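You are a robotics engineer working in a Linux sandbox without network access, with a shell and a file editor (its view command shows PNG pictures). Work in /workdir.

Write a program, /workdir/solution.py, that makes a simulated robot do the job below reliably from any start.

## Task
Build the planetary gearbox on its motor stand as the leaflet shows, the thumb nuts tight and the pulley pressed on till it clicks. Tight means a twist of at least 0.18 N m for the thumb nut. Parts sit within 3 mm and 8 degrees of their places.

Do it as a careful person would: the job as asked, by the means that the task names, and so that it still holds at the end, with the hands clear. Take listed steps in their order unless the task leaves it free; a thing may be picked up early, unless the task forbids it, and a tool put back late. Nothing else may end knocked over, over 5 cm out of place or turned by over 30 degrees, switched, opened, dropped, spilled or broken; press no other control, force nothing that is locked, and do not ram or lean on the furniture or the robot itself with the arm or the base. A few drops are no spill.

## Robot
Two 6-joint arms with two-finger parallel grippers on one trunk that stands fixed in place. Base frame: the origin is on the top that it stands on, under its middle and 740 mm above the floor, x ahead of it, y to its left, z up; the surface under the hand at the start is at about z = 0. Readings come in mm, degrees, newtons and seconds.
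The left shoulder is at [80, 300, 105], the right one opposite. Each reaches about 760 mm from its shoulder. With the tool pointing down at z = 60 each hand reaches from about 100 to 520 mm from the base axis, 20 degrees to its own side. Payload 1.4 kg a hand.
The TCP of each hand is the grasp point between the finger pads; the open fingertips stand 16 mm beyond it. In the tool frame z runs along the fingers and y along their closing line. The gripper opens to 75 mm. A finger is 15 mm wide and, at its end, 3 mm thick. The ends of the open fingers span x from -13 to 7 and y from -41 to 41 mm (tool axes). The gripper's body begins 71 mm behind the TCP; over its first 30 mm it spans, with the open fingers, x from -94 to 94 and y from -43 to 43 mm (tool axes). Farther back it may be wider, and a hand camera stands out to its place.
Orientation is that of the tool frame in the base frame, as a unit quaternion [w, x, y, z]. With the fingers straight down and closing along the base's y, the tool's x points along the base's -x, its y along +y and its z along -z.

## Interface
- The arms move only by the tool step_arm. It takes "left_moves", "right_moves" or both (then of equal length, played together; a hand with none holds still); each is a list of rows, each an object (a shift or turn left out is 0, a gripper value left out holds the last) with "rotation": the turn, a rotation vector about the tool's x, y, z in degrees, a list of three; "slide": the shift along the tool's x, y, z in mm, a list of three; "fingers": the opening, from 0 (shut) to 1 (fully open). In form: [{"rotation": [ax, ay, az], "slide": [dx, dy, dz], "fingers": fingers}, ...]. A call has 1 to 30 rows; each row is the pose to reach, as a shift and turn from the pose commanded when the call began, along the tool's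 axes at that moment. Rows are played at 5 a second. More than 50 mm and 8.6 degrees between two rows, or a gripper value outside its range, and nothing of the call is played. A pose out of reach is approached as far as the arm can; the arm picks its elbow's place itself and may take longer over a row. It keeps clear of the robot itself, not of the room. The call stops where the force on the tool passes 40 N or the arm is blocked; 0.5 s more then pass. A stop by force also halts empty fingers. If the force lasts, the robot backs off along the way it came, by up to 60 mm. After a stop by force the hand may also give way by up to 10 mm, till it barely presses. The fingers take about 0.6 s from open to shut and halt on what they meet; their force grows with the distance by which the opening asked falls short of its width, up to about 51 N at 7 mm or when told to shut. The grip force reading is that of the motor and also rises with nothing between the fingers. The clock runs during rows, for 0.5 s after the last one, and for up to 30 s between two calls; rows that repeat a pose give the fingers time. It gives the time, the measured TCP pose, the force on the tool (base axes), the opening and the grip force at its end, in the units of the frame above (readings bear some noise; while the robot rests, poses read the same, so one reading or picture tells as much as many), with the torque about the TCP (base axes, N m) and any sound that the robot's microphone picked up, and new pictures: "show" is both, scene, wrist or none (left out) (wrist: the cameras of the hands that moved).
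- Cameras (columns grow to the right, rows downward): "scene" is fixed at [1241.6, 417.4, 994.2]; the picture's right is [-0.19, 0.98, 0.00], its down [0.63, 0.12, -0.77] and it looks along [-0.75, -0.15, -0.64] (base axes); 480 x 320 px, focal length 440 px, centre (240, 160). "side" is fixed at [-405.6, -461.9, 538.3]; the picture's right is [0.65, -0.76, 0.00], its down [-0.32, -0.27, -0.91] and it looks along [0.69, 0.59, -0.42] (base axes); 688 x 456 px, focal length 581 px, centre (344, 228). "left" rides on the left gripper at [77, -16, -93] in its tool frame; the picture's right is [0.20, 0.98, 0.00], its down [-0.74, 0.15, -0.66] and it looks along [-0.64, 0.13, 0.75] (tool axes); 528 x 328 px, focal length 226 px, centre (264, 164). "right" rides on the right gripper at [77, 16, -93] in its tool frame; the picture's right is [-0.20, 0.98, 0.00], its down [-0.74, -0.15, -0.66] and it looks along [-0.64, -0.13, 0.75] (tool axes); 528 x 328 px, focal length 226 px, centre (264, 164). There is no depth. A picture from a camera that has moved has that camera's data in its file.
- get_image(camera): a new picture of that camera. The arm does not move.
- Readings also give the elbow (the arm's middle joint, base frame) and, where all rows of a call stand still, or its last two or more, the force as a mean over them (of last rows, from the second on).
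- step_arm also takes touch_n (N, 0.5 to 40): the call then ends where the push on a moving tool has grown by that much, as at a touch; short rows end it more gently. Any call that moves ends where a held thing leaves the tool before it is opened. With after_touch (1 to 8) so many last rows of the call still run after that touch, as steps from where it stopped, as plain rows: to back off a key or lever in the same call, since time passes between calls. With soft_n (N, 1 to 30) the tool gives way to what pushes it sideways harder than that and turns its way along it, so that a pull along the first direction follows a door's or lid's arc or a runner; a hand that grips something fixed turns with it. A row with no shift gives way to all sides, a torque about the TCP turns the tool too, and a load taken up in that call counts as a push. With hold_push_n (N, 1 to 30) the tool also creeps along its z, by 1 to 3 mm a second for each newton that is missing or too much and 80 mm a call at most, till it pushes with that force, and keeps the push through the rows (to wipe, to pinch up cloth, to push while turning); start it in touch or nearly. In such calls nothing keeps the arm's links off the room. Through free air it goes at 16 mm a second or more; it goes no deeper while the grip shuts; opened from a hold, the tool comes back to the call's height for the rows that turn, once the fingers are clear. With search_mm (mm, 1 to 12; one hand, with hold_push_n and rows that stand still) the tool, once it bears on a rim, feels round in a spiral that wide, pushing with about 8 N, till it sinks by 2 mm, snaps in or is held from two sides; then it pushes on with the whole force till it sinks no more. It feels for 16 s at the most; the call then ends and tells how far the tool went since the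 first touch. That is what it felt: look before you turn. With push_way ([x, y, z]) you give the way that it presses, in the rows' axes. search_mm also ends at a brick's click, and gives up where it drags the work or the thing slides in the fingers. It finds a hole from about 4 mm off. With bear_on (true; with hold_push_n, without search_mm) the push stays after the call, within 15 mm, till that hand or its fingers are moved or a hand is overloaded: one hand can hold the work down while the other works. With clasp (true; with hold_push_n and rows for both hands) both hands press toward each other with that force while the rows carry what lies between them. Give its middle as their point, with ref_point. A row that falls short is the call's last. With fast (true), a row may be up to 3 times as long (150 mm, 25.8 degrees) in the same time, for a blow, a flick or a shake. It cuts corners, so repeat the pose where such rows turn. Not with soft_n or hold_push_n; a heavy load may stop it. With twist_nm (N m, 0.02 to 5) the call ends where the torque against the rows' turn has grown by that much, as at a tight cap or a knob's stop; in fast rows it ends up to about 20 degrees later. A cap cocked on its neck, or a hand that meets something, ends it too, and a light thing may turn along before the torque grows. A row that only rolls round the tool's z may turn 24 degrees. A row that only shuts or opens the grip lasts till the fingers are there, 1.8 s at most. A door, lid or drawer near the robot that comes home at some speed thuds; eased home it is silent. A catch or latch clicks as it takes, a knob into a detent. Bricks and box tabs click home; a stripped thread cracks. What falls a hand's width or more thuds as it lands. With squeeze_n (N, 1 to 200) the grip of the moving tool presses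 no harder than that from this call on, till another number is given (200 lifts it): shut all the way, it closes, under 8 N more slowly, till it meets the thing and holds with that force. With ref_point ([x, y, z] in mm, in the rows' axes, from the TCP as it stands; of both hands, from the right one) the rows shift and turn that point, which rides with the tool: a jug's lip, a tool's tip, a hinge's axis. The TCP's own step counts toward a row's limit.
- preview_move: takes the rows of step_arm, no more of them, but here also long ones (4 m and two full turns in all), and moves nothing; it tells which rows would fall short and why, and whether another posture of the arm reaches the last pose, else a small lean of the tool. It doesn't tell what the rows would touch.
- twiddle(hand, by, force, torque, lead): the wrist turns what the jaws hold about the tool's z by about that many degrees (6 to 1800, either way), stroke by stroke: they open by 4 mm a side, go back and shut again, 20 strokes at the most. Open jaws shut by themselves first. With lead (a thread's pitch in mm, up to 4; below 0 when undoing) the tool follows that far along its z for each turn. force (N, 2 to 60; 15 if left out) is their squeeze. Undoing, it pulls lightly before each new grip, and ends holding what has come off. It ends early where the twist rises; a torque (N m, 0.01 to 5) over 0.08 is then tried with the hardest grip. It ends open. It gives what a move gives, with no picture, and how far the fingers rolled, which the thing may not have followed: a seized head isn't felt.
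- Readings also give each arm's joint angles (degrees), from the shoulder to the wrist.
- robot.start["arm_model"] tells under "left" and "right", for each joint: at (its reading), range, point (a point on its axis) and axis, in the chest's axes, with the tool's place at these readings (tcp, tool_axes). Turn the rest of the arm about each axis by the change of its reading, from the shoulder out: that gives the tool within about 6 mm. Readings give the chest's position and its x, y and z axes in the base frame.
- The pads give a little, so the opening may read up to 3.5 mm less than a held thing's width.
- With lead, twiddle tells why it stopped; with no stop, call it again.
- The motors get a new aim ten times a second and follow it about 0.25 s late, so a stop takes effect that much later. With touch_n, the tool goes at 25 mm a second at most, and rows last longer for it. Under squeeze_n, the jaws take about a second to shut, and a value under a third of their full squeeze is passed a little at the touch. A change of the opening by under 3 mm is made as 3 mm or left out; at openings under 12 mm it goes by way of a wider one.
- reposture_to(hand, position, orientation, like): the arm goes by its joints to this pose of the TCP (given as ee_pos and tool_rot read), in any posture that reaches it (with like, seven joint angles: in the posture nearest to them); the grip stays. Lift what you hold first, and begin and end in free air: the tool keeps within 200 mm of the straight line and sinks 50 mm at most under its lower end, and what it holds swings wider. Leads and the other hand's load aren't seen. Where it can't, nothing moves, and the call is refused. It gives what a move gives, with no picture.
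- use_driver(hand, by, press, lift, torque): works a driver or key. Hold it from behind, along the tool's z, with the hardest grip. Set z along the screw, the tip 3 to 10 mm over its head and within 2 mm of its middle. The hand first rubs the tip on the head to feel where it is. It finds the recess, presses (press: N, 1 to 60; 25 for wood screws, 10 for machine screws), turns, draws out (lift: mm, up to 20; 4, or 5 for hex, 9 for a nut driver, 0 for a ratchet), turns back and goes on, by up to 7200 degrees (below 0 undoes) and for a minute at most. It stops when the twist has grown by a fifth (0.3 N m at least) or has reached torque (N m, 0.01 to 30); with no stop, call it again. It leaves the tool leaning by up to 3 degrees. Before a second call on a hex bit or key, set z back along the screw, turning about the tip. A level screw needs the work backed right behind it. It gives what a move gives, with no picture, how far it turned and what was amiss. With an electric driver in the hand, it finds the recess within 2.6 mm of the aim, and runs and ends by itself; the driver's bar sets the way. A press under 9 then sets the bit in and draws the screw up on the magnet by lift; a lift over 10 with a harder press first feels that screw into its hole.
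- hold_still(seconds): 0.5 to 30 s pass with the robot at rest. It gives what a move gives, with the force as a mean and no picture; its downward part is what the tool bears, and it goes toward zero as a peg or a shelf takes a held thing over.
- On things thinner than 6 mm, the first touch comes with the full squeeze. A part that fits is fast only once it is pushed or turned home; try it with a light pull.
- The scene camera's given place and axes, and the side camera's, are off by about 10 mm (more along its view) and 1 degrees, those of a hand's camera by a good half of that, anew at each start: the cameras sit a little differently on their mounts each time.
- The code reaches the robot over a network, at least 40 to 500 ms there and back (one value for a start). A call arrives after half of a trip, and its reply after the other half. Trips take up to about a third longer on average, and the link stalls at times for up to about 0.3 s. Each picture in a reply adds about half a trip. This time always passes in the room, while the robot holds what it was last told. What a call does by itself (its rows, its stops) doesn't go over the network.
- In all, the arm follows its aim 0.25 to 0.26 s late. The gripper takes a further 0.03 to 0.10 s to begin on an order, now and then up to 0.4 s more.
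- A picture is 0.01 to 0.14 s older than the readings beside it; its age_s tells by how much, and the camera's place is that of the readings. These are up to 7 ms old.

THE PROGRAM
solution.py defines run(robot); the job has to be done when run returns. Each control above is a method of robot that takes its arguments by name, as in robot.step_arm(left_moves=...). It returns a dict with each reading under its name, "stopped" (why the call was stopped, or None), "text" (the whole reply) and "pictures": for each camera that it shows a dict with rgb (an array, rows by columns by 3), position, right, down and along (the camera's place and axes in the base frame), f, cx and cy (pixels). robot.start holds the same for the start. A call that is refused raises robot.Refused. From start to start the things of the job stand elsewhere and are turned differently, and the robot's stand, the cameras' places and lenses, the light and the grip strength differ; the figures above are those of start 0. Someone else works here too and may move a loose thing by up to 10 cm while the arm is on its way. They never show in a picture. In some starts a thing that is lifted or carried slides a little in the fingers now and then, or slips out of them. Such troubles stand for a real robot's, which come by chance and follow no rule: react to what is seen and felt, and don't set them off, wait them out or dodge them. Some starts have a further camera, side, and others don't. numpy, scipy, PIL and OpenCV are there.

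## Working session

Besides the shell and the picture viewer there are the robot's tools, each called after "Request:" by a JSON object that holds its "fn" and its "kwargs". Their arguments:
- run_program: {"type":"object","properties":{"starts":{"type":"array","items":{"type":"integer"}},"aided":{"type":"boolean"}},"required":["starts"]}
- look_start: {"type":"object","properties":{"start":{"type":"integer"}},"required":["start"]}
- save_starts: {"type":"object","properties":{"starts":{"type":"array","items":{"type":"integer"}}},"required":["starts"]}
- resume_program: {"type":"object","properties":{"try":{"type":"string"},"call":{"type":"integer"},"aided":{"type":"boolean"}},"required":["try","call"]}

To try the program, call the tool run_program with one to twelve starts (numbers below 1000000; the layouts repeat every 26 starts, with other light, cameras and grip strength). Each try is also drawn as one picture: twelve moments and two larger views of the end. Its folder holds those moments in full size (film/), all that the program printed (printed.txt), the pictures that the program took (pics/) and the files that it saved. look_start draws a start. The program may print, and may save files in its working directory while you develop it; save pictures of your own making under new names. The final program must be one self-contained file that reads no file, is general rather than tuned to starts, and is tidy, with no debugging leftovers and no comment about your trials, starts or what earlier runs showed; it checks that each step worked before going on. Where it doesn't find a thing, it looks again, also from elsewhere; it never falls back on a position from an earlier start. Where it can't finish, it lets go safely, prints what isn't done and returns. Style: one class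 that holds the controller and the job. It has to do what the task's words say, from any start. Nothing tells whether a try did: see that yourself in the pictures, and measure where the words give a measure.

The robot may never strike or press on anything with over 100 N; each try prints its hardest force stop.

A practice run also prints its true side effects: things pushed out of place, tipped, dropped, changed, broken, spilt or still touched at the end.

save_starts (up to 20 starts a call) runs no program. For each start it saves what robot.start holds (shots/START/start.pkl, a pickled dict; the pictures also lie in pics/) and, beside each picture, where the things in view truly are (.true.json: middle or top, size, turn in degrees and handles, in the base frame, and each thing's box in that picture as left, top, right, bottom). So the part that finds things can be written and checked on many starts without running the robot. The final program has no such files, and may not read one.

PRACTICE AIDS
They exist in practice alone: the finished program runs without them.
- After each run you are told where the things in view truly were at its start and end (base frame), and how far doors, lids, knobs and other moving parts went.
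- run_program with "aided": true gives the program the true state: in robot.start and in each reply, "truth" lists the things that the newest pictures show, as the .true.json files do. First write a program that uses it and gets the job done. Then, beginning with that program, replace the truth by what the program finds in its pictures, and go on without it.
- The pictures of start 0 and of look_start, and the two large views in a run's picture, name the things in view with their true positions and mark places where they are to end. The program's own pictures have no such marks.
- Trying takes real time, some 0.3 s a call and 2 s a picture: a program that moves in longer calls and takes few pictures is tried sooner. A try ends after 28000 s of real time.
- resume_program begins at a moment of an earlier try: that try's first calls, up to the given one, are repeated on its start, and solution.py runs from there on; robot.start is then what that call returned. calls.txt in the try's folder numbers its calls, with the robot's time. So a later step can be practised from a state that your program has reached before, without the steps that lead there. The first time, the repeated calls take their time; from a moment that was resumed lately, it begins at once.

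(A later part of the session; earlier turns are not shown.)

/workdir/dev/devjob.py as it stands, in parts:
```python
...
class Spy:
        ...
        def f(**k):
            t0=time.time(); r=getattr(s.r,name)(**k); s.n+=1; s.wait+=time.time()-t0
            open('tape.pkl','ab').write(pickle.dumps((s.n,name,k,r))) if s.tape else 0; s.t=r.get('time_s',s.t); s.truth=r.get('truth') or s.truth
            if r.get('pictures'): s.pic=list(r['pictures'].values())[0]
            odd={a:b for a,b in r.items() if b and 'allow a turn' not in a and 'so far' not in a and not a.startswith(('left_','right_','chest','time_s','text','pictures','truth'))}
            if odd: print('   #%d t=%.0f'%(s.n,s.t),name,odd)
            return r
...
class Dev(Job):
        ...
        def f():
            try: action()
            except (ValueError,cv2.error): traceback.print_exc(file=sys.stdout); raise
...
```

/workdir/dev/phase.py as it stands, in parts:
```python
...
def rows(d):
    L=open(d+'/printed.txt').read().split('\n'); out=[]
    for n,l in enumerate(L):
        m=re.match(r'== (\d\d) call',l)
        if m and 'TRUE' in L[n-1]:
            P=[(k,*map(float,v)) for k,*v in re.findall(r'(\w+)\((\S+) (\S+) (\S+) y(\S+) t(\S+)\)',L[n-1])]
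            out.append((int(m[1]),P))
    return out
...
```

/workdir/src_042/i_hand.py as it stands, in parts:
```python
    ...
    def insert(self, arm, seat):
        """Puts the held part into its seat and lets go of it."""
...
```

View /workdir/view/r81.png

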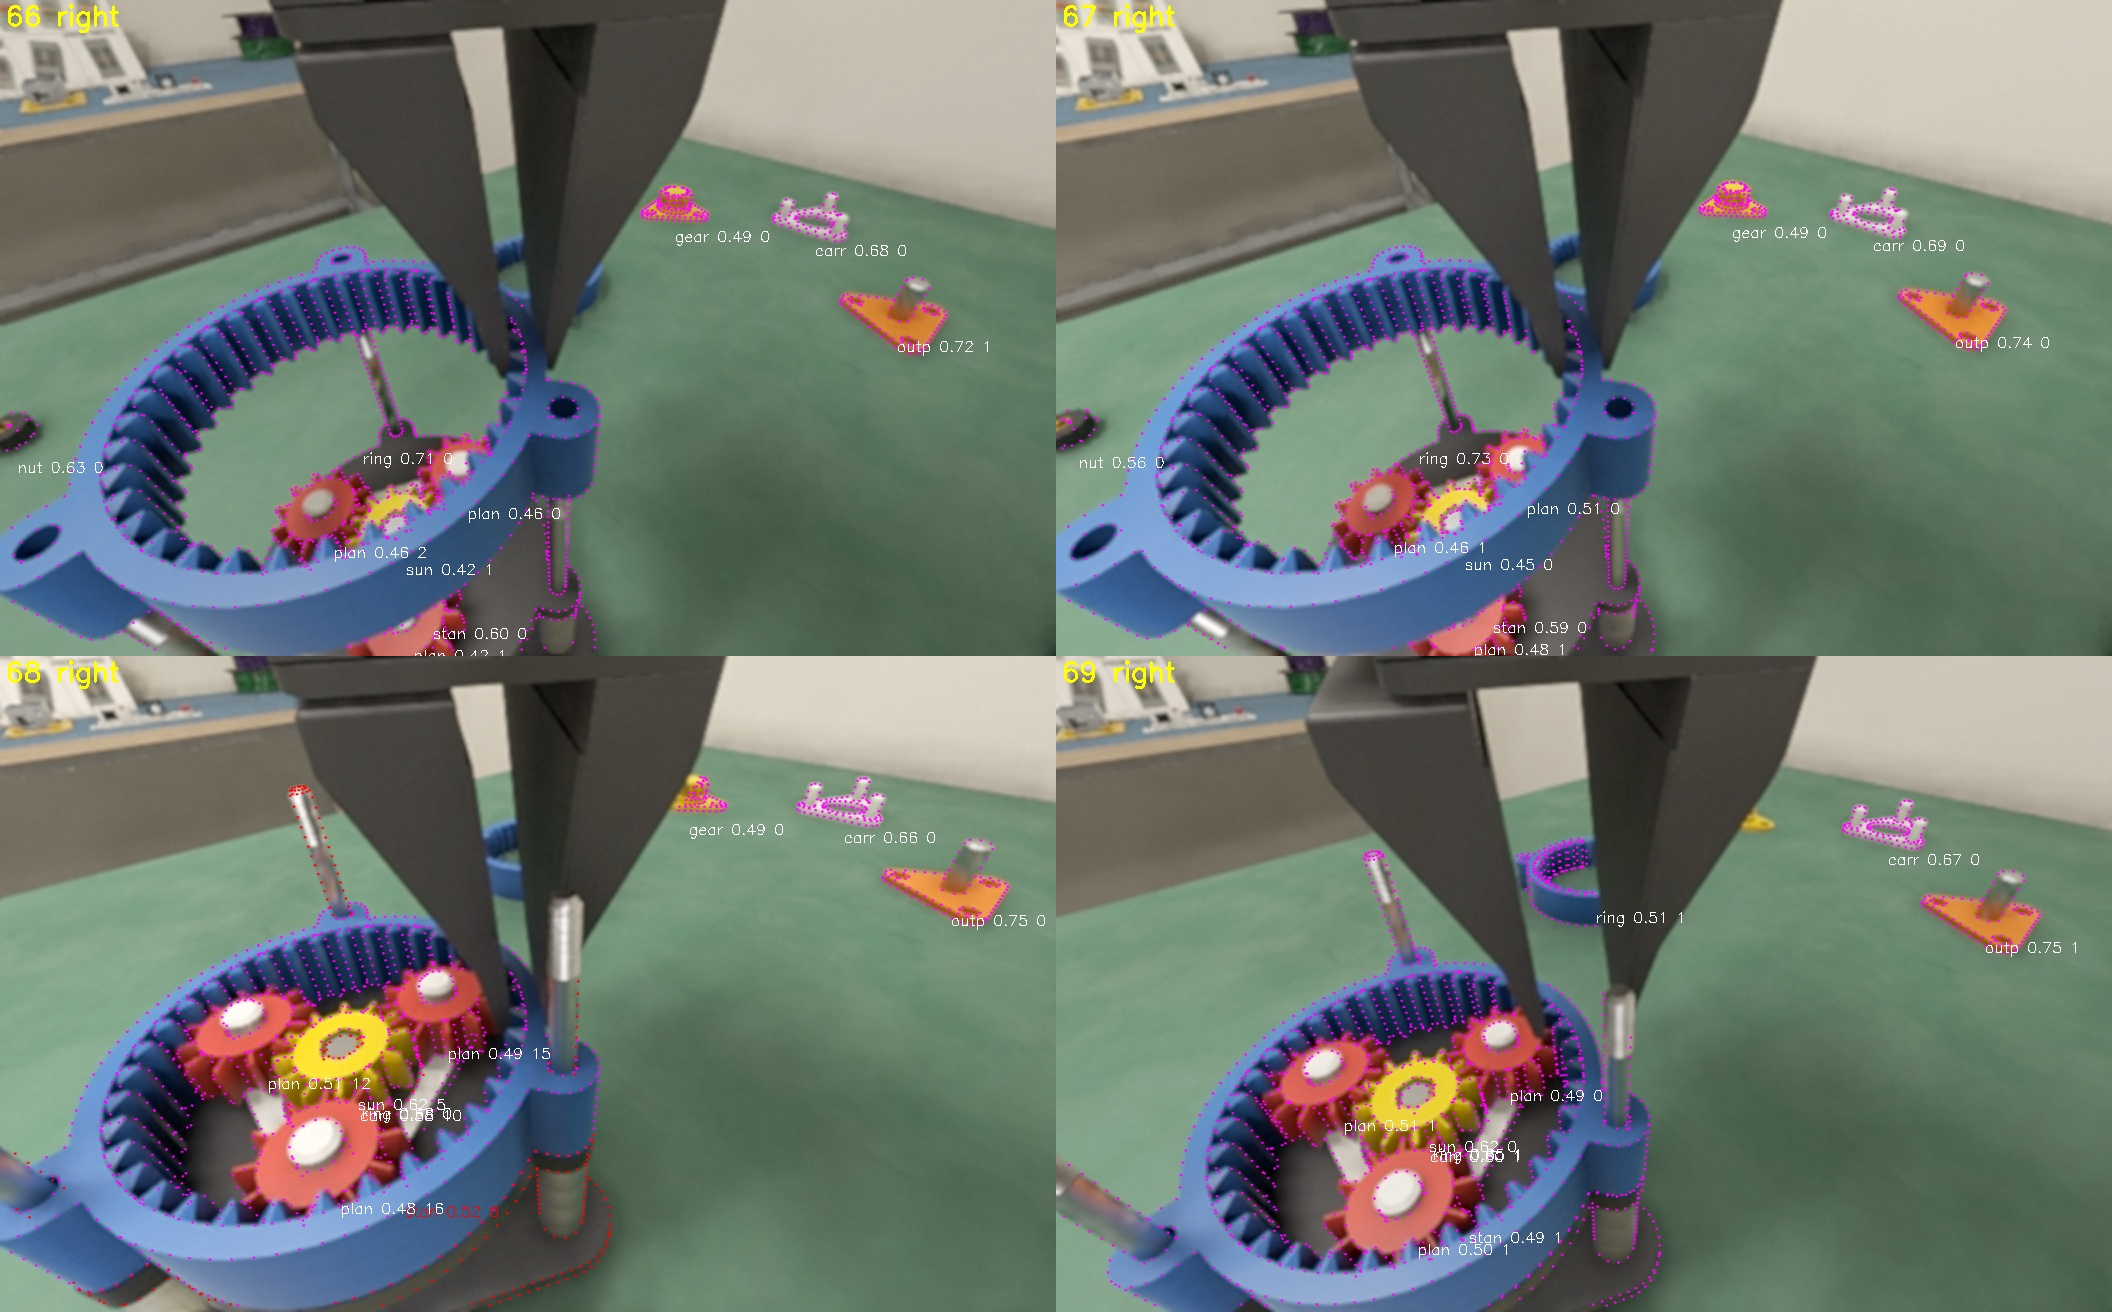

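```bash
cd /workdir; cat > dev/ringstat.py <<'E'
import sys,re,glob,numpy as np
sys.path.insert(0,'/workdir/dev')
from phase import rows
def desc(P,lo,hi):
    t=[]
    for n,x,y,z,yaw,_ in sorted(P,key=lambda p:(p[0]!='carr',np.arctan2(p[2]+5,-p[1]))):
        if n=='plan' and lo<z<hi: t.append('[%+3.0f %+3.0f]'%((np.degrees(np.arctan2(y,x))%120)-60,yaw%30-15))
        if n=='carr' and lo<z<hi: t.append('C%+3.0f(%4.1f %4.1f)'%(yaw%120-60,x,y))
    return ' '.join(t)
for d in sorted(sum((glob.glob('runs/%s_*'%r) for r in sys.argv[1:]),[])):
    R=dict(rows(d)); T=open(d+'/printed.txt').read()
    for k,lo,hi in (6,50,70),(12,75,95):
        if k in R and k-1 in R:
            seg=T[T.index('== %02d call'%(k-1)):T.index('== %02d call'%k)]
            s=[(float(a),float(b),float(x),float(y)) for a,x,y,b in re.findall(r'sink (\S+) \[\s*(\S+)\s+(\S+)\s+(\S+)',seg)]
            near=[v for v in s if 8<v[0]<28]
            print(d[5:],k,desc(R[k-1],lo,hi),'->',desc(R[k],lo,hi),'w%d'%seg.count('wriggle'),' '.join('%.0f:%.0f(%.1f,%.1f)'%v for v in near))
E
python3 dev/ringstat.py 039 040 042
```

```text
039_start30 6 C +1(-0.4 -0.1) [ -0  +2] [ +1  +2] [ +2  +1] -> C -4( 1.0 -0.6) [ -2  +1] [ -2  -2] [ -6 -15] w0 23:23(0.0,-0.2) 15:15(-0.4,-0.6)
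039_start30 12 C -2( 0.2  0.3) [ -2  +0] [ -2  -1] [ -2  -1] -> C -1(-0.4 -0.3) [ -2  +2] [ +0  +0] [ -0  +2] w0 20:20(0.1,-0.3) 12:12(-0.2,-0.5)
039_start31 6 C +1(-0.0  0.1) [ +2  -1] [ +2  +0] [ +2  +0] -> C +1( 0.0 -0.9) [ +0  -1] [ +2  -2] [ +1  -2] w0 20:20(0.4,0.6) 12:13(0.0,0.2)
039_start31 12 C +1( 1.0 -0.9) [ +2  +3] [ +2  +0] [ -3  +1] -> C +0( 1.1  0.2) [ +2  -3] [ +0  +0] [ +0  +1] w0 20:19(-0.3,0.2) 11:11(0.4,0.5)
039_start34 6 C +3( 1.4 -0.7) [ +4  +0] [ +4  +0] [ +1  +0] -> C +2( 1.5 -0.6) [ +2  -5] [ +4  -2] [ -0  -3] w0 20:20(0.2,-0.3) 12:12(0.2,-0.2)
039_start34 12 C +1(-0.5 -0.6) [ +0  -3] [ +3  +0] [ +1  +1] -> C +2( 0.5 -0.5) [ +1  -1] [ +2  -2] [ -1  -1] w1 24:24(0.2,0.9) 16:17(0.1,-0.2) 9:9(0.3,0.3)
039_start35 6 C -2( 0.3 -0.6) [ -2  +0] [ -1  +0] [ -2  +0] -> C -2(-0.7 -0.6) [ -2  +3] [ -1  +4] [ -0  +2] w0 26:26(0.0,0.2) 18:19(0.3,-0.1) 11:12(-0.6,-0.4)
039_start35 12 C -2(-0.0  0.1) [ -1  -1] [ -3  -1] [ -1  +1] -> C -1(-0.0  0.2) [ -1  +0] [ +1  +3] [ +1  +1] w0 21:22(-0.2,-0.2) 14:14(-0.4,-0.4)
039_start40 6 C -5(-0.3 -0.6) [ -6  -4] [ -4  -3] [ -5  +0] -> C -3(-0.0 -0.6) [ -5 -14] [ -2  +2] [ -3  -1] w3 26:26(-0.5,-0.7) 18:19(-0.6,-0.2) 11:17(-0.3,-0.8)
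039_start40 12 C -2(-0.1  0.3) [ -3  +0] [ -3  +0] [ -0  +0] -> C -1( 0.2 -0.7) [ -1  +4] [ +0  +0] [ -1  +0] w0 20:20(0.7,0.1) 12:13(0.8,-0.1)
039_start42 6 C +0(-0.1  0.6) [ +2  +1] [ -0  -2] [ +2  +0] -> C -3(-0.1 -0.1) [ -2  +4] [ -2  +4] [ -1  +4] w0 23:23(-0.3,0.3) 15:14(0.2,0.7)
039_start42 12 C +0( 1.2 -0.0) [ +3  +0] [ -1  +1] [ -1  +2] -> C +0( 1.2 -0.0) [ +1  -2] [ -1  +1] [ -1  +2] w1 23:22(-0.3,0.1) 14:12(-0.0,0.1)
039_start44 6 C +0( 0.6  0.4) [ +2  +3] [ -1  +1] [ -2  +0] -> C -1( 0.6 -0.4) [ +1  +0] [ +0  +1] [ -2  +1] w0 24:24(-0.2,0.6) 16:15(-0.4,0.8)
039_start44 12 C +0( 1.8 -0.5) [ +1  +0] [ +2  +0] [ -3  +0] -> C +0( 0.8 -0.5) [ +1  -3] [ +0  -1] [ -2  +1] w0 22:23(-0.4,0.7) 15:16(-0.9,0.7)
039_start48 6 C -3(-0.0 -0.4) [ -3  +0] [ -2  +1] [ -3  -1] -> C -2(-0.0 -0.3) [ -2  +4] [ -2  +4] [ -2  +4] w1 24:25(-0.2,0.3) 17:18(-0.1,-0.3) 10:11(0.5,-0.3)
039_start48 12 C -1( 1.0  0.8) [ +1  +0] [ -2  +2] [ -2  +0] -> C +0( 1.0  0.9) [ +1  +0] [ -2  +2] [ -1  +3] w0 20:21(-0.4,0.6) 13:12(0.7,0.5)
039_start50 6 C +2( 0.1 -0.5) [ +2  +0] [ +3  +0] [ +2  +0] -> C +1(-0.0 -0.4) [ -0  -1] [ +2  -3] [ +1  -1] w1 23:23(0.3,-0.8) 15:16(0.0,0.4) 8:8(-0.1,0.2)
039_start50 12 C +1(-1.0 -1.4) [ -1  -1] [ +2  +0] [ -0  +0] -> C +0(-0.2 -1.4) [ -1  +2] [ +2  -3] [ +1  +0] w0 28:26(-0.3,0.1) 18:16(-0.3,0.1) 8:5(-0.9,-1.1)
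039_start55 6 C -3(-0.2 -0.3) [ -3  +0] [ -3  +0] [ -3  -2] -> C -3( 0.3 -0.9) [ -3  +4] [ -3  +3] [ -3  +4] w0 25:25(0.1,-0.6) 17:15(0.4,0.2)
039_start55 12 C -1( 0.8 -0.6) [ +0  -1] [ +0  -2] [ -4  -2] -> C -1( 0.8 -0.6) [ +0  -2] [ +0  +0] [ -2  +1] w0 28:27(0.1,0.1) 19:19(0.8,0.1) 10:11(0.4,0.1)
040_start37 6 C -1(-0.4  0.1) [ -0  +0] [ -1  -1] [ -0  +0] -> C -1(-0.4  0.1) [ -0  +1] [ -1  +3] [ -0  +1] w0 22:23(0.5,0.1) 16:17(0.4,0.4) 9:9(0.4,0.6)
040_start37 12 C +1( 0.4 -0.4) [ +1  +3] [ +2  +0] [ -0  +3] -> C +1( 0.4 -0.4) [ -1  -1] [ +2  -2] [ -0  +2] w1 23:23(-0.5,1.1) 15:15(-0.4,0.7)
040_start49 6 C -5(-0.1 -0.5) [ -5  +0] [ -4  -2] [ -6  -3] -> C -4( 0.6 -0.0) [ -2  +1] [ -4  -2] [ -5 -14] w5 27:26(0.2,-0.2) 18:18(0.4,-0.1) 10:18(0.4,-1.2)
040_start49 12 C -3( 0.4 -0.1) [ -2  -1] [ -4  -1] [ -5  +0] -> C -2( 0.4 -0.3) [ +1  +2] [ -2  +2] [ -2  +4] w0 24:25(0.1,-0.4) 17:18(-0.3,0.5) 10:11(-0.3,0.5)
040_start52 6 C +1(-0.4  0.6) [ +2  +0] [ -1  +0] [ +3  +1] -> C +2(-0.4  0.4) [ +1  -2] [ +0  -2] [ +1  -3] w0 27:26(0.1,-0.7) 18:18(0.2,-0.7) 10:10(-0.5,-0.6)
040_start52 12 C +1( 1.6  0.1) [ +3  +0] [ +2  +1] [ -2  +0] -> C +1( 0.7 -0.3) [ +3  -3] [ +0  +0] [ +1  +1] w1 20:20(-0.1,-0.2) 12:12(-0.3,-0.5)
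040_start53 6 C +2(-0.9  0.2) [ +2  +0] [ +1  +2] [ +3  +1] -> C +2(-0.0 -0.2) [ +0  +0] [ +1  -3] [ +1  -2] w1 26:27(-0.4,0.2) 19:20(-1.1,0.9) 12:12(-1.2,-0.3)
040_start53 12 C +2( 0.5  0.4) [ +4  +0] [ +0  +1] [ +1  +0] -> C +2( 1.4 -0.0) [ +3  -3] [ +0  +1] [ -1  -1] w1 24:24(0.1,-0.1) 16:15(0.1,-1.0)
040_start54 6 C -1(-0.0 -0.1) [ +0  +0] [ -2  +0] [ -3  -3] -> C +0(-0.0 -0.3) [ -0  +1] [ -0  +0] [ -2  -1] w1 25:25(0.3,-0.3) 17:17(-1.0,0.1) 9:9(-0.3,0.3)
040_start54 12 C -1( 0.4 -0.9) [ -2  +0] [ +2  +2] [ -2  +0] -> C -1( 0.4 -0.9) [ -0  +3] [ +2  +1] [ -2  +1] w0 22:21(0.1,-0.1) 14:13(-0.2,-0.7)
040_start58 6 C +4( 0.0  0.3) [ +4  +0] [ +3  +1] [ +4  +2] -> C +3(-0.1  0.3) [ +2  -3] [ +3  -4] [ +2  -3] w0 21:20(-0.4,0.2) 12:13(0.3,0.2)
040_start58 12 C +4( 0.2  1.1) [ +6  +5] [ +0  +3] [ +5  +1] -> C +4( 1.6  1.0) [ +8 +13] [ +0  +1] [ +3  +0] w1 22:20(-1.0,0.9) 12:14(-1.0,0.5)
040_start59 6 C -1(-0.1  0.5) [ -1  -3] [ -1  -3] [ -1  +0] -> C -1(-0.1  0.5) [ -0  +1] [ -1  -1] [ -1  +0] w0 25:25(0.2,0.9) 17:16(-0.3,0.6)
040_start59 12 C +0( 1.5 -0.7) [ +1  -1] [ +1  +0] [ -2  -1] -> C +0( 0.5 -0.6) [ +0  -1] [ +1  -1] [ -1  +1] w1 19:19(0.8,0.1) 11:10(-0.3,-0.1)
040_start62 6 C -1(-0.1 -0.6) [ -2  -1] [ -1  -1] [ -3  +0] -> C -1(-0.1 -0.9) [ -2  +2] [ +0  +1] [ +0  +1] w0 21:20(0.7,-0.2) 12:11(-0.1,-0.5)
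040_start62 12 C +0(-0.1 -0.7) [ -2  +0] [ +2  +0] [ -2  +1] -> C +0(-0.1 -0.7) [ -1  +0] [ +0  +0] [ -2  +2] w0 19:20(-0.4,0.0) 12:11(0.3,-0.1)
040_start64 6 C +3( 0.0  0.4) [ +3  +2] [ +1  +0] [ +4  +2] -> C +2(-0.1  0.5) [ +2  -4] [ +1  -2] [ +1  -4] w0 22:23(-0.6,-0.9) 15:14(-0.5,-0.8)
040_start64 12 C +1(-0.1 -0.5) [ +1  +1] [ +1  +0] [ +0  +0] -> C +0( 0.7 -0.4) [ +1  +0] [ +0  -1] [ -2  +1] w0 19:19(0.2,0.0) 11:11(0.0,0.0)
040_start65 6 C +1(-0.1 -0.2) [ +2  +1] [ +1  -1] [ +1  +0] -> C +1(-0.2 -0.3) [ +1  +0] [ +2  -1] [ -0  -1] w0 27:28(-0.8,-0.7) 20:21(0.2,-0.2) 13:14(-0.2,-0.0)
040_start65 12 C +3(-1.3 -0.9) [ -0  +1] [ +3  +0] [ +4  +3] -> C +1(-0.2 -0.3) [ -0  -1] [ +2  -2] [ +2  -3] w1 27:28(-0.0,0.4) 20:20(0.2,0.3) 12:14(0.4,0.4)
040_start67 6 C +4( 1.2 -0.5) [ +6  +1] [ +5  +1] [ +2  +1] -> C +2( 0.3 -0.5) [ +2  -3] [ +3  -4] [ +1  -4] w0 23:22(-0.4,0.0) 14:14(-0.1,0.1)
040_start67 12 C +2(-1.0 -1.5) [ -1  +1] [ +4  +1] [ +1  +0] -> C +1( 0.1 -0.7) [ +1  +0] [ +2  -3] [ -1  -1] w0 22:21(-0.0,0.1) 13:12(-0.5,-0.2)
040_start69 6 C +5(-0.7  0.0) [ +4  +4] [ +5  +2] [ +5  +0] -> C +5( 0.2  0.1) [ +6 +10] [ +2  -3] [ +3  -4] w1 27:28(0.9,0.8) 20:20(1.2,0.9) 12:13(0.8,1.3)
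040_start69 12 C +1(-0.1  0.4) [ +2  +0] [ +0  -1] [ +1  -1] -> C +1( 0.9  0.4) [ +2  -1] [ +0  -1] [ -1  +0] w0 28:28(-0.6,-0.1) 20:19(-0.1,-0.3) 11:11(0.1,0.6)
042_start37 6 C -2(-0.4 -0.1) [ -2  +0] [ -1  -2] [ -2  -2] -> C -2(-0.4 -0.1) [ -2  +2] [ -2  +2] [ -0  +2] w1 21:21(0.9,1.0) 13:14(-0.7,0.5)
042_start37 12 C +0( 1.0  0.6) [ +1  +0] [ +1  +0] [ -2  +2] -> C +0( 0.5 -0.3) [ +1  -2] [ +1  -1] [ -0  +2] w0 22:22(0.0,0.1) 14:14(0.3,-0.4)
042_start60 6 C +1( 0.4  0.0) [ +2  +0] [ +0  +0] [ +1  +0] -> C +1( 0.4  0.0) [ +2  -3] [ +0  -3] [ -0  -1] w0 21:21(-0.3,0.1) 14:13(-0.4,-0.3)
042_start60 12 C +1(-0.8  0.3) [ +1  +2] [ +1  -1] [ +2  +0] -> C +1( 0.2  0.6) [ +1  +1] [ +0  -2] [ +1  -2] w0 27:28(0.5,0.5) 20:19(-0.7,0.3) 11:10(0.1,0.3)
042_start71 6 C -2(-0.6 -0.4) [ -3  -1] [ -1  -2] [ -2  -1] -> C -1(-0.7 -0.5) [ -1  +2] [ -1  +2] [ -1  +0] w0 25:26(-0.4,-0.2) 18:17(-0.6,-0.1) 9:8(-0.3,-0.2)
042_start71 12 C -2(-0.9 -1.3) [ -3  +0] [ +1  -1] [ -2  +0] -> C -1(-0.7 -0.5) [ -1  +3] [ +1  +0] [ -2  +1] w0 20:21(0.2,-0.5) 13:13(0.7,0.1)
042_start72 6 C +2(-0.0  0.8) [ +0  +0] [ +1  -1] [ +2  +0] -> C +1(-0.4 -0.3) [ +2  -1] [ +1  -2] [ -0  -3] w0 25:25(-0.1,0.4) 17:16(-0.5,-0.5) 8:6(-0.4,-1.0)
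042_start72 12 C -1( 1.2  0.2) [ +0  -2] [ -0  -1] [ -2  -2] -> C +0( 0.5  1.4) [ +0  -2] [ -3  +1] [ +0  +1] w0 19:19(0.4,0.1) 11:10(-0.2,0.2)
042_start73 6 C -1(-0.2  0.6) [ -1  +1] [ -1  +1] [ -1  +0] -> C -1(-0.3 -0.4) [ -1  +2] [ -1  +2] [ -1  +1] w0 20:21(-0.6,0.5) 12:13(0.0,0.7)
042_start73 12 C +1(-0.3 -0.4) [ +1  +0] [ +1  +3] [ +0  +1] -> C +1(-0.3 -0.4) [ +1  +0] [ +1  -1] [ +0  +0] w0 26:26(-0.4,0.4) 18:18(-0.2,0.4) 10:10(0.1,0.7)
042_start74 6 C +2(-1.0  0.3) [ +1  +0] [ +2  +2] [ +4  +2] -> C +2(-0.0  0.2) [ +1  -2] [ -0  -2] [ +1  -3] w0 27:27(0.0,0.1) 19:19(-0.3,0.3) 11:10(-0.1,-0.1)
042_start74 12 C +0( 2.0 -0.2) [ +3  +0] [ +0  +0] [ -3  -2] -> C +0( 1.0 -0.1) [ +3  -3] [ +0  +0] [ -1  +2] w0 28:27(-0.1,0.4) 19:19(0.0,-0.3) 12:10(-0.4,-0.2)
042_start75 6 C -2(-0.3  0.2) [ -1  +1] [ -2  +0] [ -1  +0] -> C +2( 1.5 -0.5) [ +2  -2] [ +4  +0] [ +0  -2] w0 21:22(0.8,0.2) 14:14(0.6,0.8)
042_start75 12 C +0(-0.7 -0.8) [ +1  +1] [ +2  +0] [ -0  +0] -> C +0(-0.7  1.4) [ +1  +5] [ -1  +3] [ +2  -2] w0 27:27(-0.2,-0.2) 19:18(-0.2,-0.1) 10:10(0.6,-0.6)
042_start77 6 C -1( 0.7 -1.3) [ -1  +0] [ +1  +0] [ -3  -2] -> C -5(-0.6  1.1) [ -5 -13] [ -7 +14] [ -2  +0] w2 26:27(0.8,0.3) 19:21(0.3,0.1) 12:18(1.1,0.1)
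042_start77 12 C -2(-0.2  1.9) [ -2  +1] [ -5  -1] [ +0  -1] -> C -2(-0.2  0.9) [ -1  +2] [ -3  +4] [ -1  +0] w0 21:20(-0.1,0.1) 12:13(0.2,-0.6)
042_start81 6 C +1( 0.2  0.1) [ +1  -3] [ +1  +0] [ +1  -1] -> C -5( 0.9  0.5) [ -3  -1] [ -5 -14] [ -6 +14] w0 26:25(-0.2,0.4) 17:17(0.3,0.4) 9:8(0.0,0.6)
042_start81 12 C -2( 1.6 -0.4) [ -1  -1] [ -1  +0] [ -4  -1] -> C -1( 0.2 -0.1) [ -1  -1] [ -1  +0] [ -2  +3] w0 28:29(-0.4,0.3) 21:22(-0.6,0.1) 14:14(-0.3,-0.2)
042_start84 6 C -1( 1.0 -0.1) [ +0  +1] [ -1  +0] [ -2  +1] -> C -1( 0.2 -0.4) [ -0  +2] [ +0  +1] [ -3  +3] w0 22:23(0.6,-0.2) 15:14(0.9,0.7)
042_start84 12 C +0(-1.2 -1.2) [ -2  +1] [ +2  +1] [ +1  +1] -> C -1(-0.3 -0.5) [ -2  +2] [ +1  -2] [ -0  +0] w1 21:21(0.2,-0.6) 13:11(-0.6,-0.5)
042_start85 6 C -2( 0.1  0.5) [ -3  -3] [ -1  -3] [ -1  +0] -> C -1(-0.2 -0.5) [ -1  +2] [ +1  +0] [ -1  +2] w0 24:23(-0.4,0.6) 15:16(-0.1,0.7) 8:9(-0.4,-0.2)
042_start85 12 C -1( 1.4 -0.6) [ +0  -1] [ +1  +0] [ -3  +0] -> C +0( 1.5 -0.7) [ +1  +0] [ +1  +0] [ -2  +2] w0 22:22(-0.5,-0.5) 14:14(-1.2,-0.1)
042_start95 6 C +1(-0.3  0.3) [ +1  +7] [ +1  +3] [ +3  +0] -> C +1(-0.2  1.2) [ +2  -2] [ -1  +1] [ +1  -1] w1 24:25(-0.4,0.3) 16:18(-0.3,0.6) 10:15(0.3,0.6)
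042_start95 12 C +2(-0.3  1.1) [ +2  +4] [ +1  +3] [ +3  +0] -> C +1( 0.6  1.2) [ +2  -1] [ -1  +0] [ +1  -3] w0 26:27(-0.5,-0.3) 19:19(-0.8,-0.6) 11:10(0.2,-0.4)
```

```bash
cd /workdir; python3 - <<'E'
import cv2,numpy as np
def crop(i,x,y,s=130):
    im=cv2.imread('runs/042_start81/look/%03d.jpg'%i); return im
ims=[crop(i,0,0) for i in (60,61,62,63,64,65)]
cv2.imwrite('view/r81.png',cv2.resize(np.vstack([np.hstack(ims[:2]),np.hstack(ims[2:4]),np.hstack(ims[4:])]),None,fx=0.8,fy=0.8,interpolation=cv2.INTER_AREA))
E
```

```text
(no output)
```

View /workdir/view/r81.png

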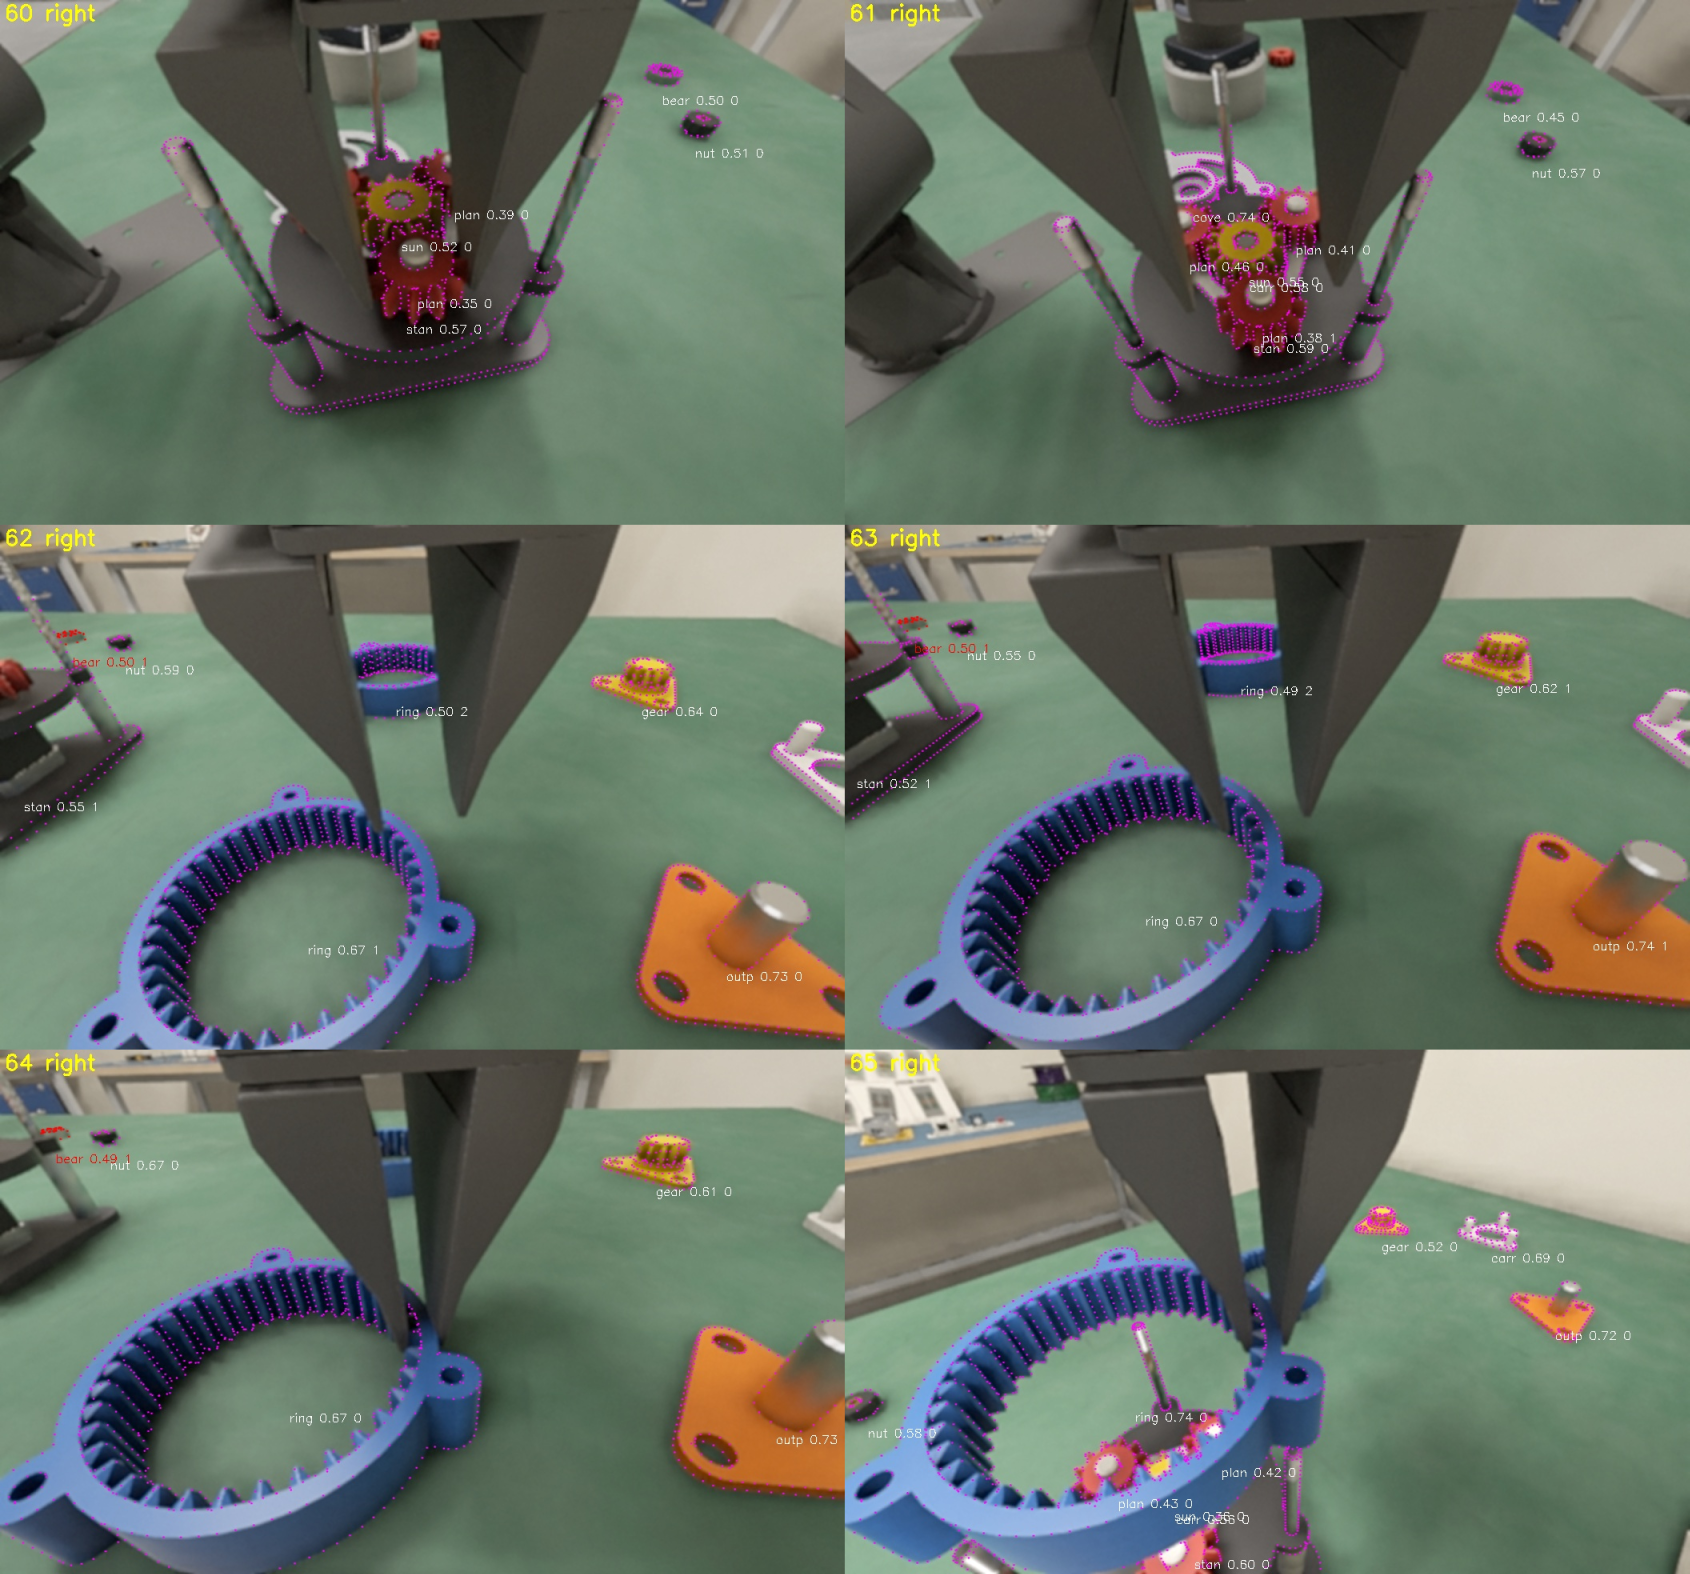

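```bash
cd /workdir; cat dev/pack.py dev/tail_plain.py; ls dev; cat src/g_move.py
```

```text
"""pack.py TAILFILE: solution.py = sources + dev layer + tail"""
import sys,glob,re
src=''.join(open(f).read() for f in sorted(glob.glob('/workdir/src/[a-y]_*.py')))
dev=open('/workdir/dev/devjob.py').read().replace('import lib, ','import sys, ').replace('from lib import *\n','')
open('/workdir/solution.py','w').write(src+'\n'+dev+'\n'+open(sys.argv[1]).read())
def run(robot):
    j=Dev(robot); j.t0=time.time()
    try: j.run()
    except Exception: traceback.print_exc(file=sys.stdout,limit=-3); j.checkpoint('end')
    j.true_stack(); print('END built',len(j.built)-1,'real %.0f'%(time.time()-j.t0))
__pycache__
base.py
body.py
bodyfit.py
chartpic.py
devjob.py
dims.json
draw.pkl
ed.py
errfit.py
errs.py
final.py
finger.npy
fitdims.py
fitfinger.py
gamma.py
gamma2.py
geo.pkl
geo2.pkl
geo3.pkl
hand.py
initgeo.py
kin.pkl
lib.py
make.sh
mock.py
models.py
nuts.py
pack.py
phase.py
replay.py
ringstat.py
sheet.py
showfit.py
stiff.py
sweeps.py
tail_040.py
tail_full.py
tail_near.py
tail_plain.py
tail_probe.py
tail_rake.py
tail_seek.py
tail_sq.py
vis.py
    # -- the arms' commands

    @staticmethod
    def read_pose(reply, side):
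        w, x, y, z = reply[side + '_tool_rot']
        return pose(np.r_[reply[side + '_ee_pos'], Rotation.from_quat([x, y, z, w]).as_rotvec()])

    def set_reading(self, arm, read, near):
        """Takes a new reading; the more the arm has moved and stretched, the less its last errors tell."""
        before = self.tool(arm, arm.q)
        arm.read, arm.q = read, solve_joints(arm, read, near, arm.low - 12, arm.high + 5, rounds=4)[0]
        after = self.tool(arm, arm.q)
        moved = gap(before, after)
        stretched = np.ptp([max(length(T[:2, 3] - arm.foot[:2, 3]), 450) for T in (before, after)]) / 200
        self.covariance[arm.zeros.span, arm.zeros.span] += stretched * np.diag(np.radians(SAG) ** 2)
        kept = np.exp(-(length(moved[:3]) + 0.3) / 120 - length(moved[3:]) / 0.6)
        self.covariance[arm.span] *= kept
        self.covariance[:, arm.span] *= kept
        self.loosen(arm, *np.sqrt(1 - kept ** 2) * np.array([0.6, 0.6, 0.5, 0.22, 0.22, 0.22]))
        arm.T = pose(kept * gap(np.eye(4), arm.T))

    def note(self, reply):
        self.reply = reply
        for arm in self.arms:
            self.set_reading(arm, self.read_pose(reply, arm.side), np.array(reply[arm.side + '_joint angles'])[JOINTS])
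            arm.width = reply[arm.side + '_width']

    def aimed(self, arm):
        """The joint angles that the arm was last told."""
        return solve_joints(arm, arm.command, arm.q, arm.low - 12, arm.high + 5, rounds=8)[0]

    def play(self, arm, path, opening=None, **options):
        """Plays joint angles, one to a row, with one opening or one for each; tells whether they all ran."""
        poses = chain(arm, np.clip(path, arm.low + 0.4, arm.high - 0.4))[:, 5] @ arm.home
        poses, sources = within_row_limits(arm.command, poses, 3 if options.get('fast') else 1)
        self.active = arm
        for first in range(0, len(poses), 30):
            rows = [dict(slide=step[:3].tolist(), rotation=np.degrees(step[3:]).tolist())
                    for step in gap(arm.command, poses[first:first + 30])]
            if opening is not None:
                shares = np.clip(np.broadcast_to(opening, len(path)) / FULL_OPENING, 0, 1)
                rows = [dict(row, fingers=float(shares[i])) for row, i in zip(rows, sources[first:])]
            self.note(self.robot.step_arm(**{arm.side + '_moves': rows}, **options))
            self.heard += str(self.reply.get('heard') or '')
            arm.command = poses[first:first + 30][-1]
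            if self.reply['stopped'] or any('out of reach' in key for key in self.reply):
                arm.command = arm.read
                return False
        return True

    def play_all(self, arm, path, opening, **options):
        if not self.play(arm, path, opening, **options):
            raise RuntimeError('the %s arm was held up: %s' % (arm.side, self.reply['stopped'] or 'out of reach'))

    def fingers(self, arm, opening, **options):
        self.play(arm, self.aimed(arm)[None], opening, **options)

    def jiggle(self, arm, q):
        """Joint swings as large as the joints' friction, so directed that the fingertips stay put."""
        J = joint_twists(arm, self.links(arm, q), apply(self.tool(arm, q), TIP[None])[0])
        swings = np.array(list(itertools.product((1, -1), repeat=6))) * FRICTION
        return swings[length(swings @ J.T * (1, 1, 0.5, 50, 50, 30)).argmin()]

    def glide(self, arm, goal, speed=3., calm=12, mend=5., opening=None, strict=True):
        """Goes straight to a tool pose, at speed mm a row, jiggling the joints so that friction doesn't hold them.

        The jiggle fades over calm rows. In free air, what is left of the error is the command's own, and up to
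        mend mm of it are made good.
        """
        start = self.aimed(arm)
        T = self.tool(arm, start)
        step = gap(T, goal)
        count = int(np.clip(np.ceil(max(length(step[:3]), 120 * length(step[3:])) / speed), 1, 30 - calm))
        goals = T @ pose(np.linspace(0, 1, count + 1)[1:, None] * step)
        path, miss = self.joints(arm, goals, start)
        if miss.max() > 2 and strict:
            raise RuntimeError('a short straight move is out of reach')
        if miss.max() > 2:
            path = self.joints(arm, goals, start, firmness=20.)[0]
        path = np.vstack([path, np.repeat(path[-1:], calm, 0)])
        swing = np.r_[0.5, np.ones(count - 1), np.linspace(1, 0.3, calm - 1), 0] * (-1) ** np.arange(len(path))
        self.play_all(arm, path + 2.4 * swing[:, None] * self.jiggle(arm, start), opening)
        if mend and calm >= 8:
            left = gap(arm.command, arm.read)
            size = length(left[:3])
            arm.command = arm.command @ pose(left * (0.4 if size < 1.5 else min(0.8, mend / size)))

    def pushing(self, arm, point):
        """What to add to the joints' commands to push a point straight down with 1 N, and how far the arm gives."""
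        levers = joint_twists(arm, self.links(arm, arm.q), point)[2]
        return np.degrees(-levers / STIFFNESS), levers @ (levers / STIFFNESS)

    def raise_by(self, arm, height, speed=4.):
        self.glide(arm, place(z=height) @ self.where(arm), speed, calm=1, strict=False)

    def get_clear(self, arm):
        """Raises the hand as far as it takes for it and its load to stand free."""
        lifts = np.arange(5, 90, 10)
        qs = self.joints(arm, place(z=lifts) @ self.where(arm), arm.q, firmness=20.)[0]
        clear = np.minimum(self.room(arm, qs, arm.width)[0], 12)
        best = (clear - lifts / 100).argmax()
        self.glide(arm, place(z=lifts[best]) @ self.where(arm), 4, calm=8, mend=20 * (clear[best] > 5), strict=False)

    # -- room to move

    def arm_spheres(self, arm, q):
        """Spheres round the upper arm (4), the forearm (4), the wrist (2), the gripper and the camera."""
        links, p = self.links(arm, q), arm.pivots
        parts = [(1, np.linspace(p[1], p[2], 5)[1:]), (2, np.linspace(p[2], p[3], 5)[1:]), (3, p[4:5]), (4, p[5:])]
        hand = np.vstack([GRIPPER, [*arm.mount[:3, 3], 21]])
        centres = [apply(links[..., link, :, :], points) for link, points in parts]
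        centres.append(apply(self.tool(arm, q), hand[:, :3]))
        return np.concatenate(centres, -2), np.r_[[42] * 10, hand[:, 3]]

    def other(self, arm):
        return self.arms[arm is self.arms[0]]

    def fixed_spheres(self, arm, berth=0., alone=False):
        """What of the robot stands still while this arm moves, with a berth round it; alone, as if it had made way."""
        other = self.other(arm)
        own, far = (np.array([[*a.foot[:2, 3], z, r] for z, r in ((20, 42), (50, 42), (100, 52))]) for a in (arm, other))
        if alone:
            rest = np.array([[*other.foot[:2, 3], z, 70] for z in range(150, 400, 50)])
        else:
            tips = finger_spheres(round(other.width))[::6]
            rest = np.vstack([np.column_stack(self.arm_spheres(other, other.q)),
                              np.c_[apply(self.where(other), tips[:, :3]), tips[:, 3] + 5]])
        return np.vstack([own, MAST + (0, 0, 0, berth / 3), np.vstack([far, rest]) + (0, 0, 0, berth)])

    def leeway(self, arm, qs, opening, alone):
        """For each posture, how far the hand is from where the robot would stop it for nearing itself."""
        other = self.other(arm)
        centres, radii = hand_hull(arm, qs, opening)
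        rods = arm_hull(arm, qs) + arm_hull(other, other.q)[:3 if alone else 4]
        rods += [(rod[:3], rod[3:6], rod[6]) for rod in MAST_HULL]
        return np.min([from_rod(centres, *rod) - radii for rod in rods], (0, 2))

    def room(self, arm, qs, opening, skip=None, alone=False):
        """For each posture, the arm's clearance (up to 25 mm) and how far it stands out over the mat's edge."""
        centres, radii = self.arm_spheres(arm, qs)
        hand = finger_spheres(round(opening))
        if arm.load and arm.load is not skip:
            held = apply(arm.load.T, arm.load.shape.sparse)
            hand = np.vstack([hand, np.c_[held, np.full(len(held), 0.5)]])
        upper = centres[:, :4]
        centres = np.concatenate([centres[:, 5:], apply(self.tool(arm, qs), hand[:, :3])], 1)
        radii = np.r_[radii[5:], hand[:, 3]]
        clear = np.minimum(((centres[..., 2] - radii) * np.where(radii < 5, 2, 1)).min(1), 25)
        above = np.clip(centres[..., 2] - radii - OVERHEAD, 0, 60)
        overhang = np.maximum((self.off_mat[cell_of(centres)] + radii + BRIM - above).max(1), 0)
        fixed = self.fixed_spheres(arm, 24, alone)
        some = np.r_[:len(GRIPPER) + 6, len(GRIPPER) + 6:len(radii):5]
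        apart = length(centres[:, some, None] - fixed[:, :3]) - fixed[:, 3] - radii[some, None]
        clear = np.minimum(clear, apart.min((1, 2)))
        apart = length(centres[:, some[5:], None] - upper[:, None]) - 32 - radii[some[5:], None]
        clear = np.minimum(clear, apart.min((1, 2)))
        for angles in qs, qs + arm.zeros.angles:
            clear = np.minimum(clear, self.leeway(arm, angles, opening, alone) - 5)
        for foot in self.arms:
            local = apply(inv(foot.base.T), centres)
            clear = np.minimum(clear, (length(local - np.clip(local, -FOOT, FOOT)) - radii).min(1))
        for part in self.parts:
            if part is not skip and part.parent not in self.arms:
                local, shape = apply(inv(self.where(part)), centres), part.shape
                near = length(local - np.clip(local, shape.low, shape.high)) - radii < clear[:, None]
                row, column = np.nonzero(near)
                distances = shape.tree.query(local[near], distance_upper_bound=70)[0] - radii[column]
                np.minimum.at(clear, row, distances)
        return clear, overhang

    def first_guess(self, arm, goals):
        wrist = apply(goals, np.array([[-44., 0, -200]]))[..., 0, :2] - arm.foot[:2, 3]
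        heading = np.degrees(np.arctan2(wrist[..., 1], wrist[..., 0]))
        roll = wrap(np.degrees(np.arctan2(-goals[..., 0, 1], goals[..., 1, 1])) - heading, 360)
        q = np.zeros(heading.shape + (6,)) + (0, 20, 85, 65, 90, 0)
        q[..., 0], q[..., 5] = heading * np.sign(arm.axes[0, 2]), roll * np.sign(arm.axes[5, 2])
        return q

    def rate(self, arm, goals, lifts, opening, skip=None, least=0.3):
        """How awkward it is to go down to each tool pose from the lifts above it, and the joint angles on top."""
        costs, q = np.zeros(len(goals)), self.first_guess(arm, goals)
        stretch = length(goals[:, :2, 3] - arm.foot[:2, 3]) / 450
        costs[stretch > 1.7] = np.inf
        for lift in lifts:
            i = np.nonzero(np.isfinite(costs))[0]
            if len(i):
                q[i], miss = self.joints(arm, place(z=lift) @ goals[i], q[i], margin=2.5)
                costs[i[miss > 0.5]] = np.inf
                i = i[miss <= 0.5]
            if len(i):
                clear, overhang = self.room(arm, q[i], opening, skip, alone=True)
                to_limit = np.minimum(q[i] - arm.low, arm.high - q[i])
                cost = (np.maximum(1 - to_limit / (10, 10, 25, 8, 25, 20), 0) ** 2).sum(1) * 3
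                cost += np.maximum(7 - clear, 0) ** 2 / 4 + (overhang / 25) ** 2 + ((q[i, 4] - 90) / 40) ** 2
                costs[i] = np.where(clear < least, np.inf, np.maximum(costs[i], cost))
        return costs + stretch ** 4, q

    def way_points(self, arm, q):
        """Postures above and beside this one, some drawn in towards the arm's foot."""
        T = self.tool(arm, q)
        x, y = unit(arm.foot[:2, 3] - T[:2, 3])
        shifts = [(0, 0, 20), (0, 0, 45), (0, 0, 80), (0, 0, 120), (0, 0, 165), (70, 0, 50), (70, 0, 150), (160, 0, 100),
                  (-50, 0, 60), (90, 0, 8), (20, 70, 12), (20, -70, 12)] @ np.array([[x, y, 0], [-y, x, 0], [0, 0, 1]])
        above = self.joints(arm, place(*shifts.T) @ T, q, margin=3, firmness=25., rounds=12)[0]
        swung = [(q[0] + turn, *rest) for turn in (-22, 22) for rest in (above[1, 1:], DRAWN_IN)]
        points = np.vstack([above, swung, *[(q[0], *rest) for rest in (DRAWN_IN, REARED, (0, 75, 72, 90, 0))]])
        return np.clip(points, arm.low + 3, arm.high - 3)

    def steps_between(self, arm, a, b, shift, turn):
        """Joint angles from a (left out) to b, at most so many mm and degrees apart."""
        poses = chain(arm, np.linspace(a, b, 9))[:, 5] @ arm.home
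        steps = gap(poses[:-1], poses[1:])
        count = 8 * max(length(steps[:, :3]).max() / shift, np.degrees(length(steps[:, 3:])).max() / turn)
        return np.linspace(a, b, int(np.ceil(max(count, np.abs(a - b).max() / turn / 1.5, 1))) + 1)[1:]

    def route(self, arm, start, goal, opening):
        """The corners of a short way in joint space that keeps clear of everything."""
        points = np.vstack([start, goal, self.way_points(arm, start), self.way_points(arm, goal)])
        tips = apply(self.tool(arm, points), TIP[None])[:, 0]
        costs = length(tips[:, None] - tips) / 3 + length(points[:, None] - points) + 10
        tight, jutting = self.room(arm, points[:2], opening)
        checked = np.zeros(costs.shape, bool)
        while True:
            before = dijkstra(costs, indices=0, return_predecessors=True)[1]
            if before[1] < 0:
                raise RuntimeError('no clear way was found for the %s arm' % arm.side)
            corners = [1]
            while corners[0]:
                corners.insert(0, before[corners[0]])
            legs = [(a, b) for a, b in zip(corners, corners[1:]) if not checked[a, b]]
            if not legs:
                return points[corners]
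            for a, b in legs:
                qs = self.steps_between(arm, points[a], points[b], 10, 4)
                clear, overhang = self.room(arm, qs, opening)
                from_ends = length(apply(self.tool(arm, qs), TIP[None]) - tips[:2])
                wanted = np.minimum((tight + 0.15 * from_ends).min(1) - 1, 16)
                lack = np.maximum(wanted - clear, 0)
                beyond = np.maximum(overhang - np.maximum(jutting - 0.15 * from_ends, 0).max(1), 0)
                extra = 15 * lack.max() + 2 * lack.sum() + 8 * beyond.max() + 0.4 * beyond.sum()
                blocked = (clear < min(tight.min() - 1, 2)).any()
                costs[a, b] = costs[b, a] = 0 if blocked else costs[a, b] + extra
                checked[a, b] = checked[b, a] = True

    def travel(self, arm, goal, opening=None):
        """Goes to joint angles by a clear way, easing round its corners."""
        if opening is not None and abs(opening - arm.width) > 3:
            corners = self.route(arm, self.aimed(arm), goal, max(opening, arm.width))
        else:
            corners = self.route(arm, self.aimed(arm), goal, arm.width)
        path = []
        for a, b in zip(corners, corners[1:]):
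            leg = self.steps_between(arm, a, b, 40, 7.8)
            path += [(2 * a + leg[0]) / 3, *(leg[:-1] + (leg[0] - a) / 3), (2 * b + np.vstack([a, leg])[-2]) / 3, b]
        self.play_all(arm, np.array(path + [goal]), opening)

    def go(self, arm, goal, near=None, opening=None, **options):
        """Goes to a tool pose and settles there."""
        step = gap(self.where(arm), goal)
        if length(step[:3]) > 25 or length(step[3:]) > 0.15:
            q, miss = self.joints(arm, goal, self.first_guess(arm, goal) if near is None else near)
            if miss > 2:
                raise RuntimeError('a place is out of reach')
            self.make_way(arm, q)
            self.travel(arm, q, opening)
        self.glide(arm, goal, opening=opening, **options)

    def make_way(self, arm, goal):
        """Rears the other arm up and turns it away, unless it is well clear of this one's goal."""
        other = self.other(arm)
        qs = np.array([other.q] + [(heading, *REARED) for heading in np.arange(-135, 136, 15)])
        centres, radii = self.arm_spheres(other, qs)
        needed, sizes = self.arm_spheres(arm, np.linspace(arm.q, goal, 5))
        apart = (length(centres[:, None, :, None] - needed[:, None]) - radii[:, None] - sizes).min((1, 2, 3))
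        clear, overhang = self.room(other, qs, other.width)
        costs = overhang + 10 * np.maximum(20 - clear, 0) + np.maximum(110 - apart, 0) + 0.1 * np.abs(qs - other.q).max(1)
        costs[0] += 50 * (np.abs(other.q[1:] - REARED).max() > 8) - 10
        if costs.argmin():
            self.travel(other, qs[costs.argmin()])
```

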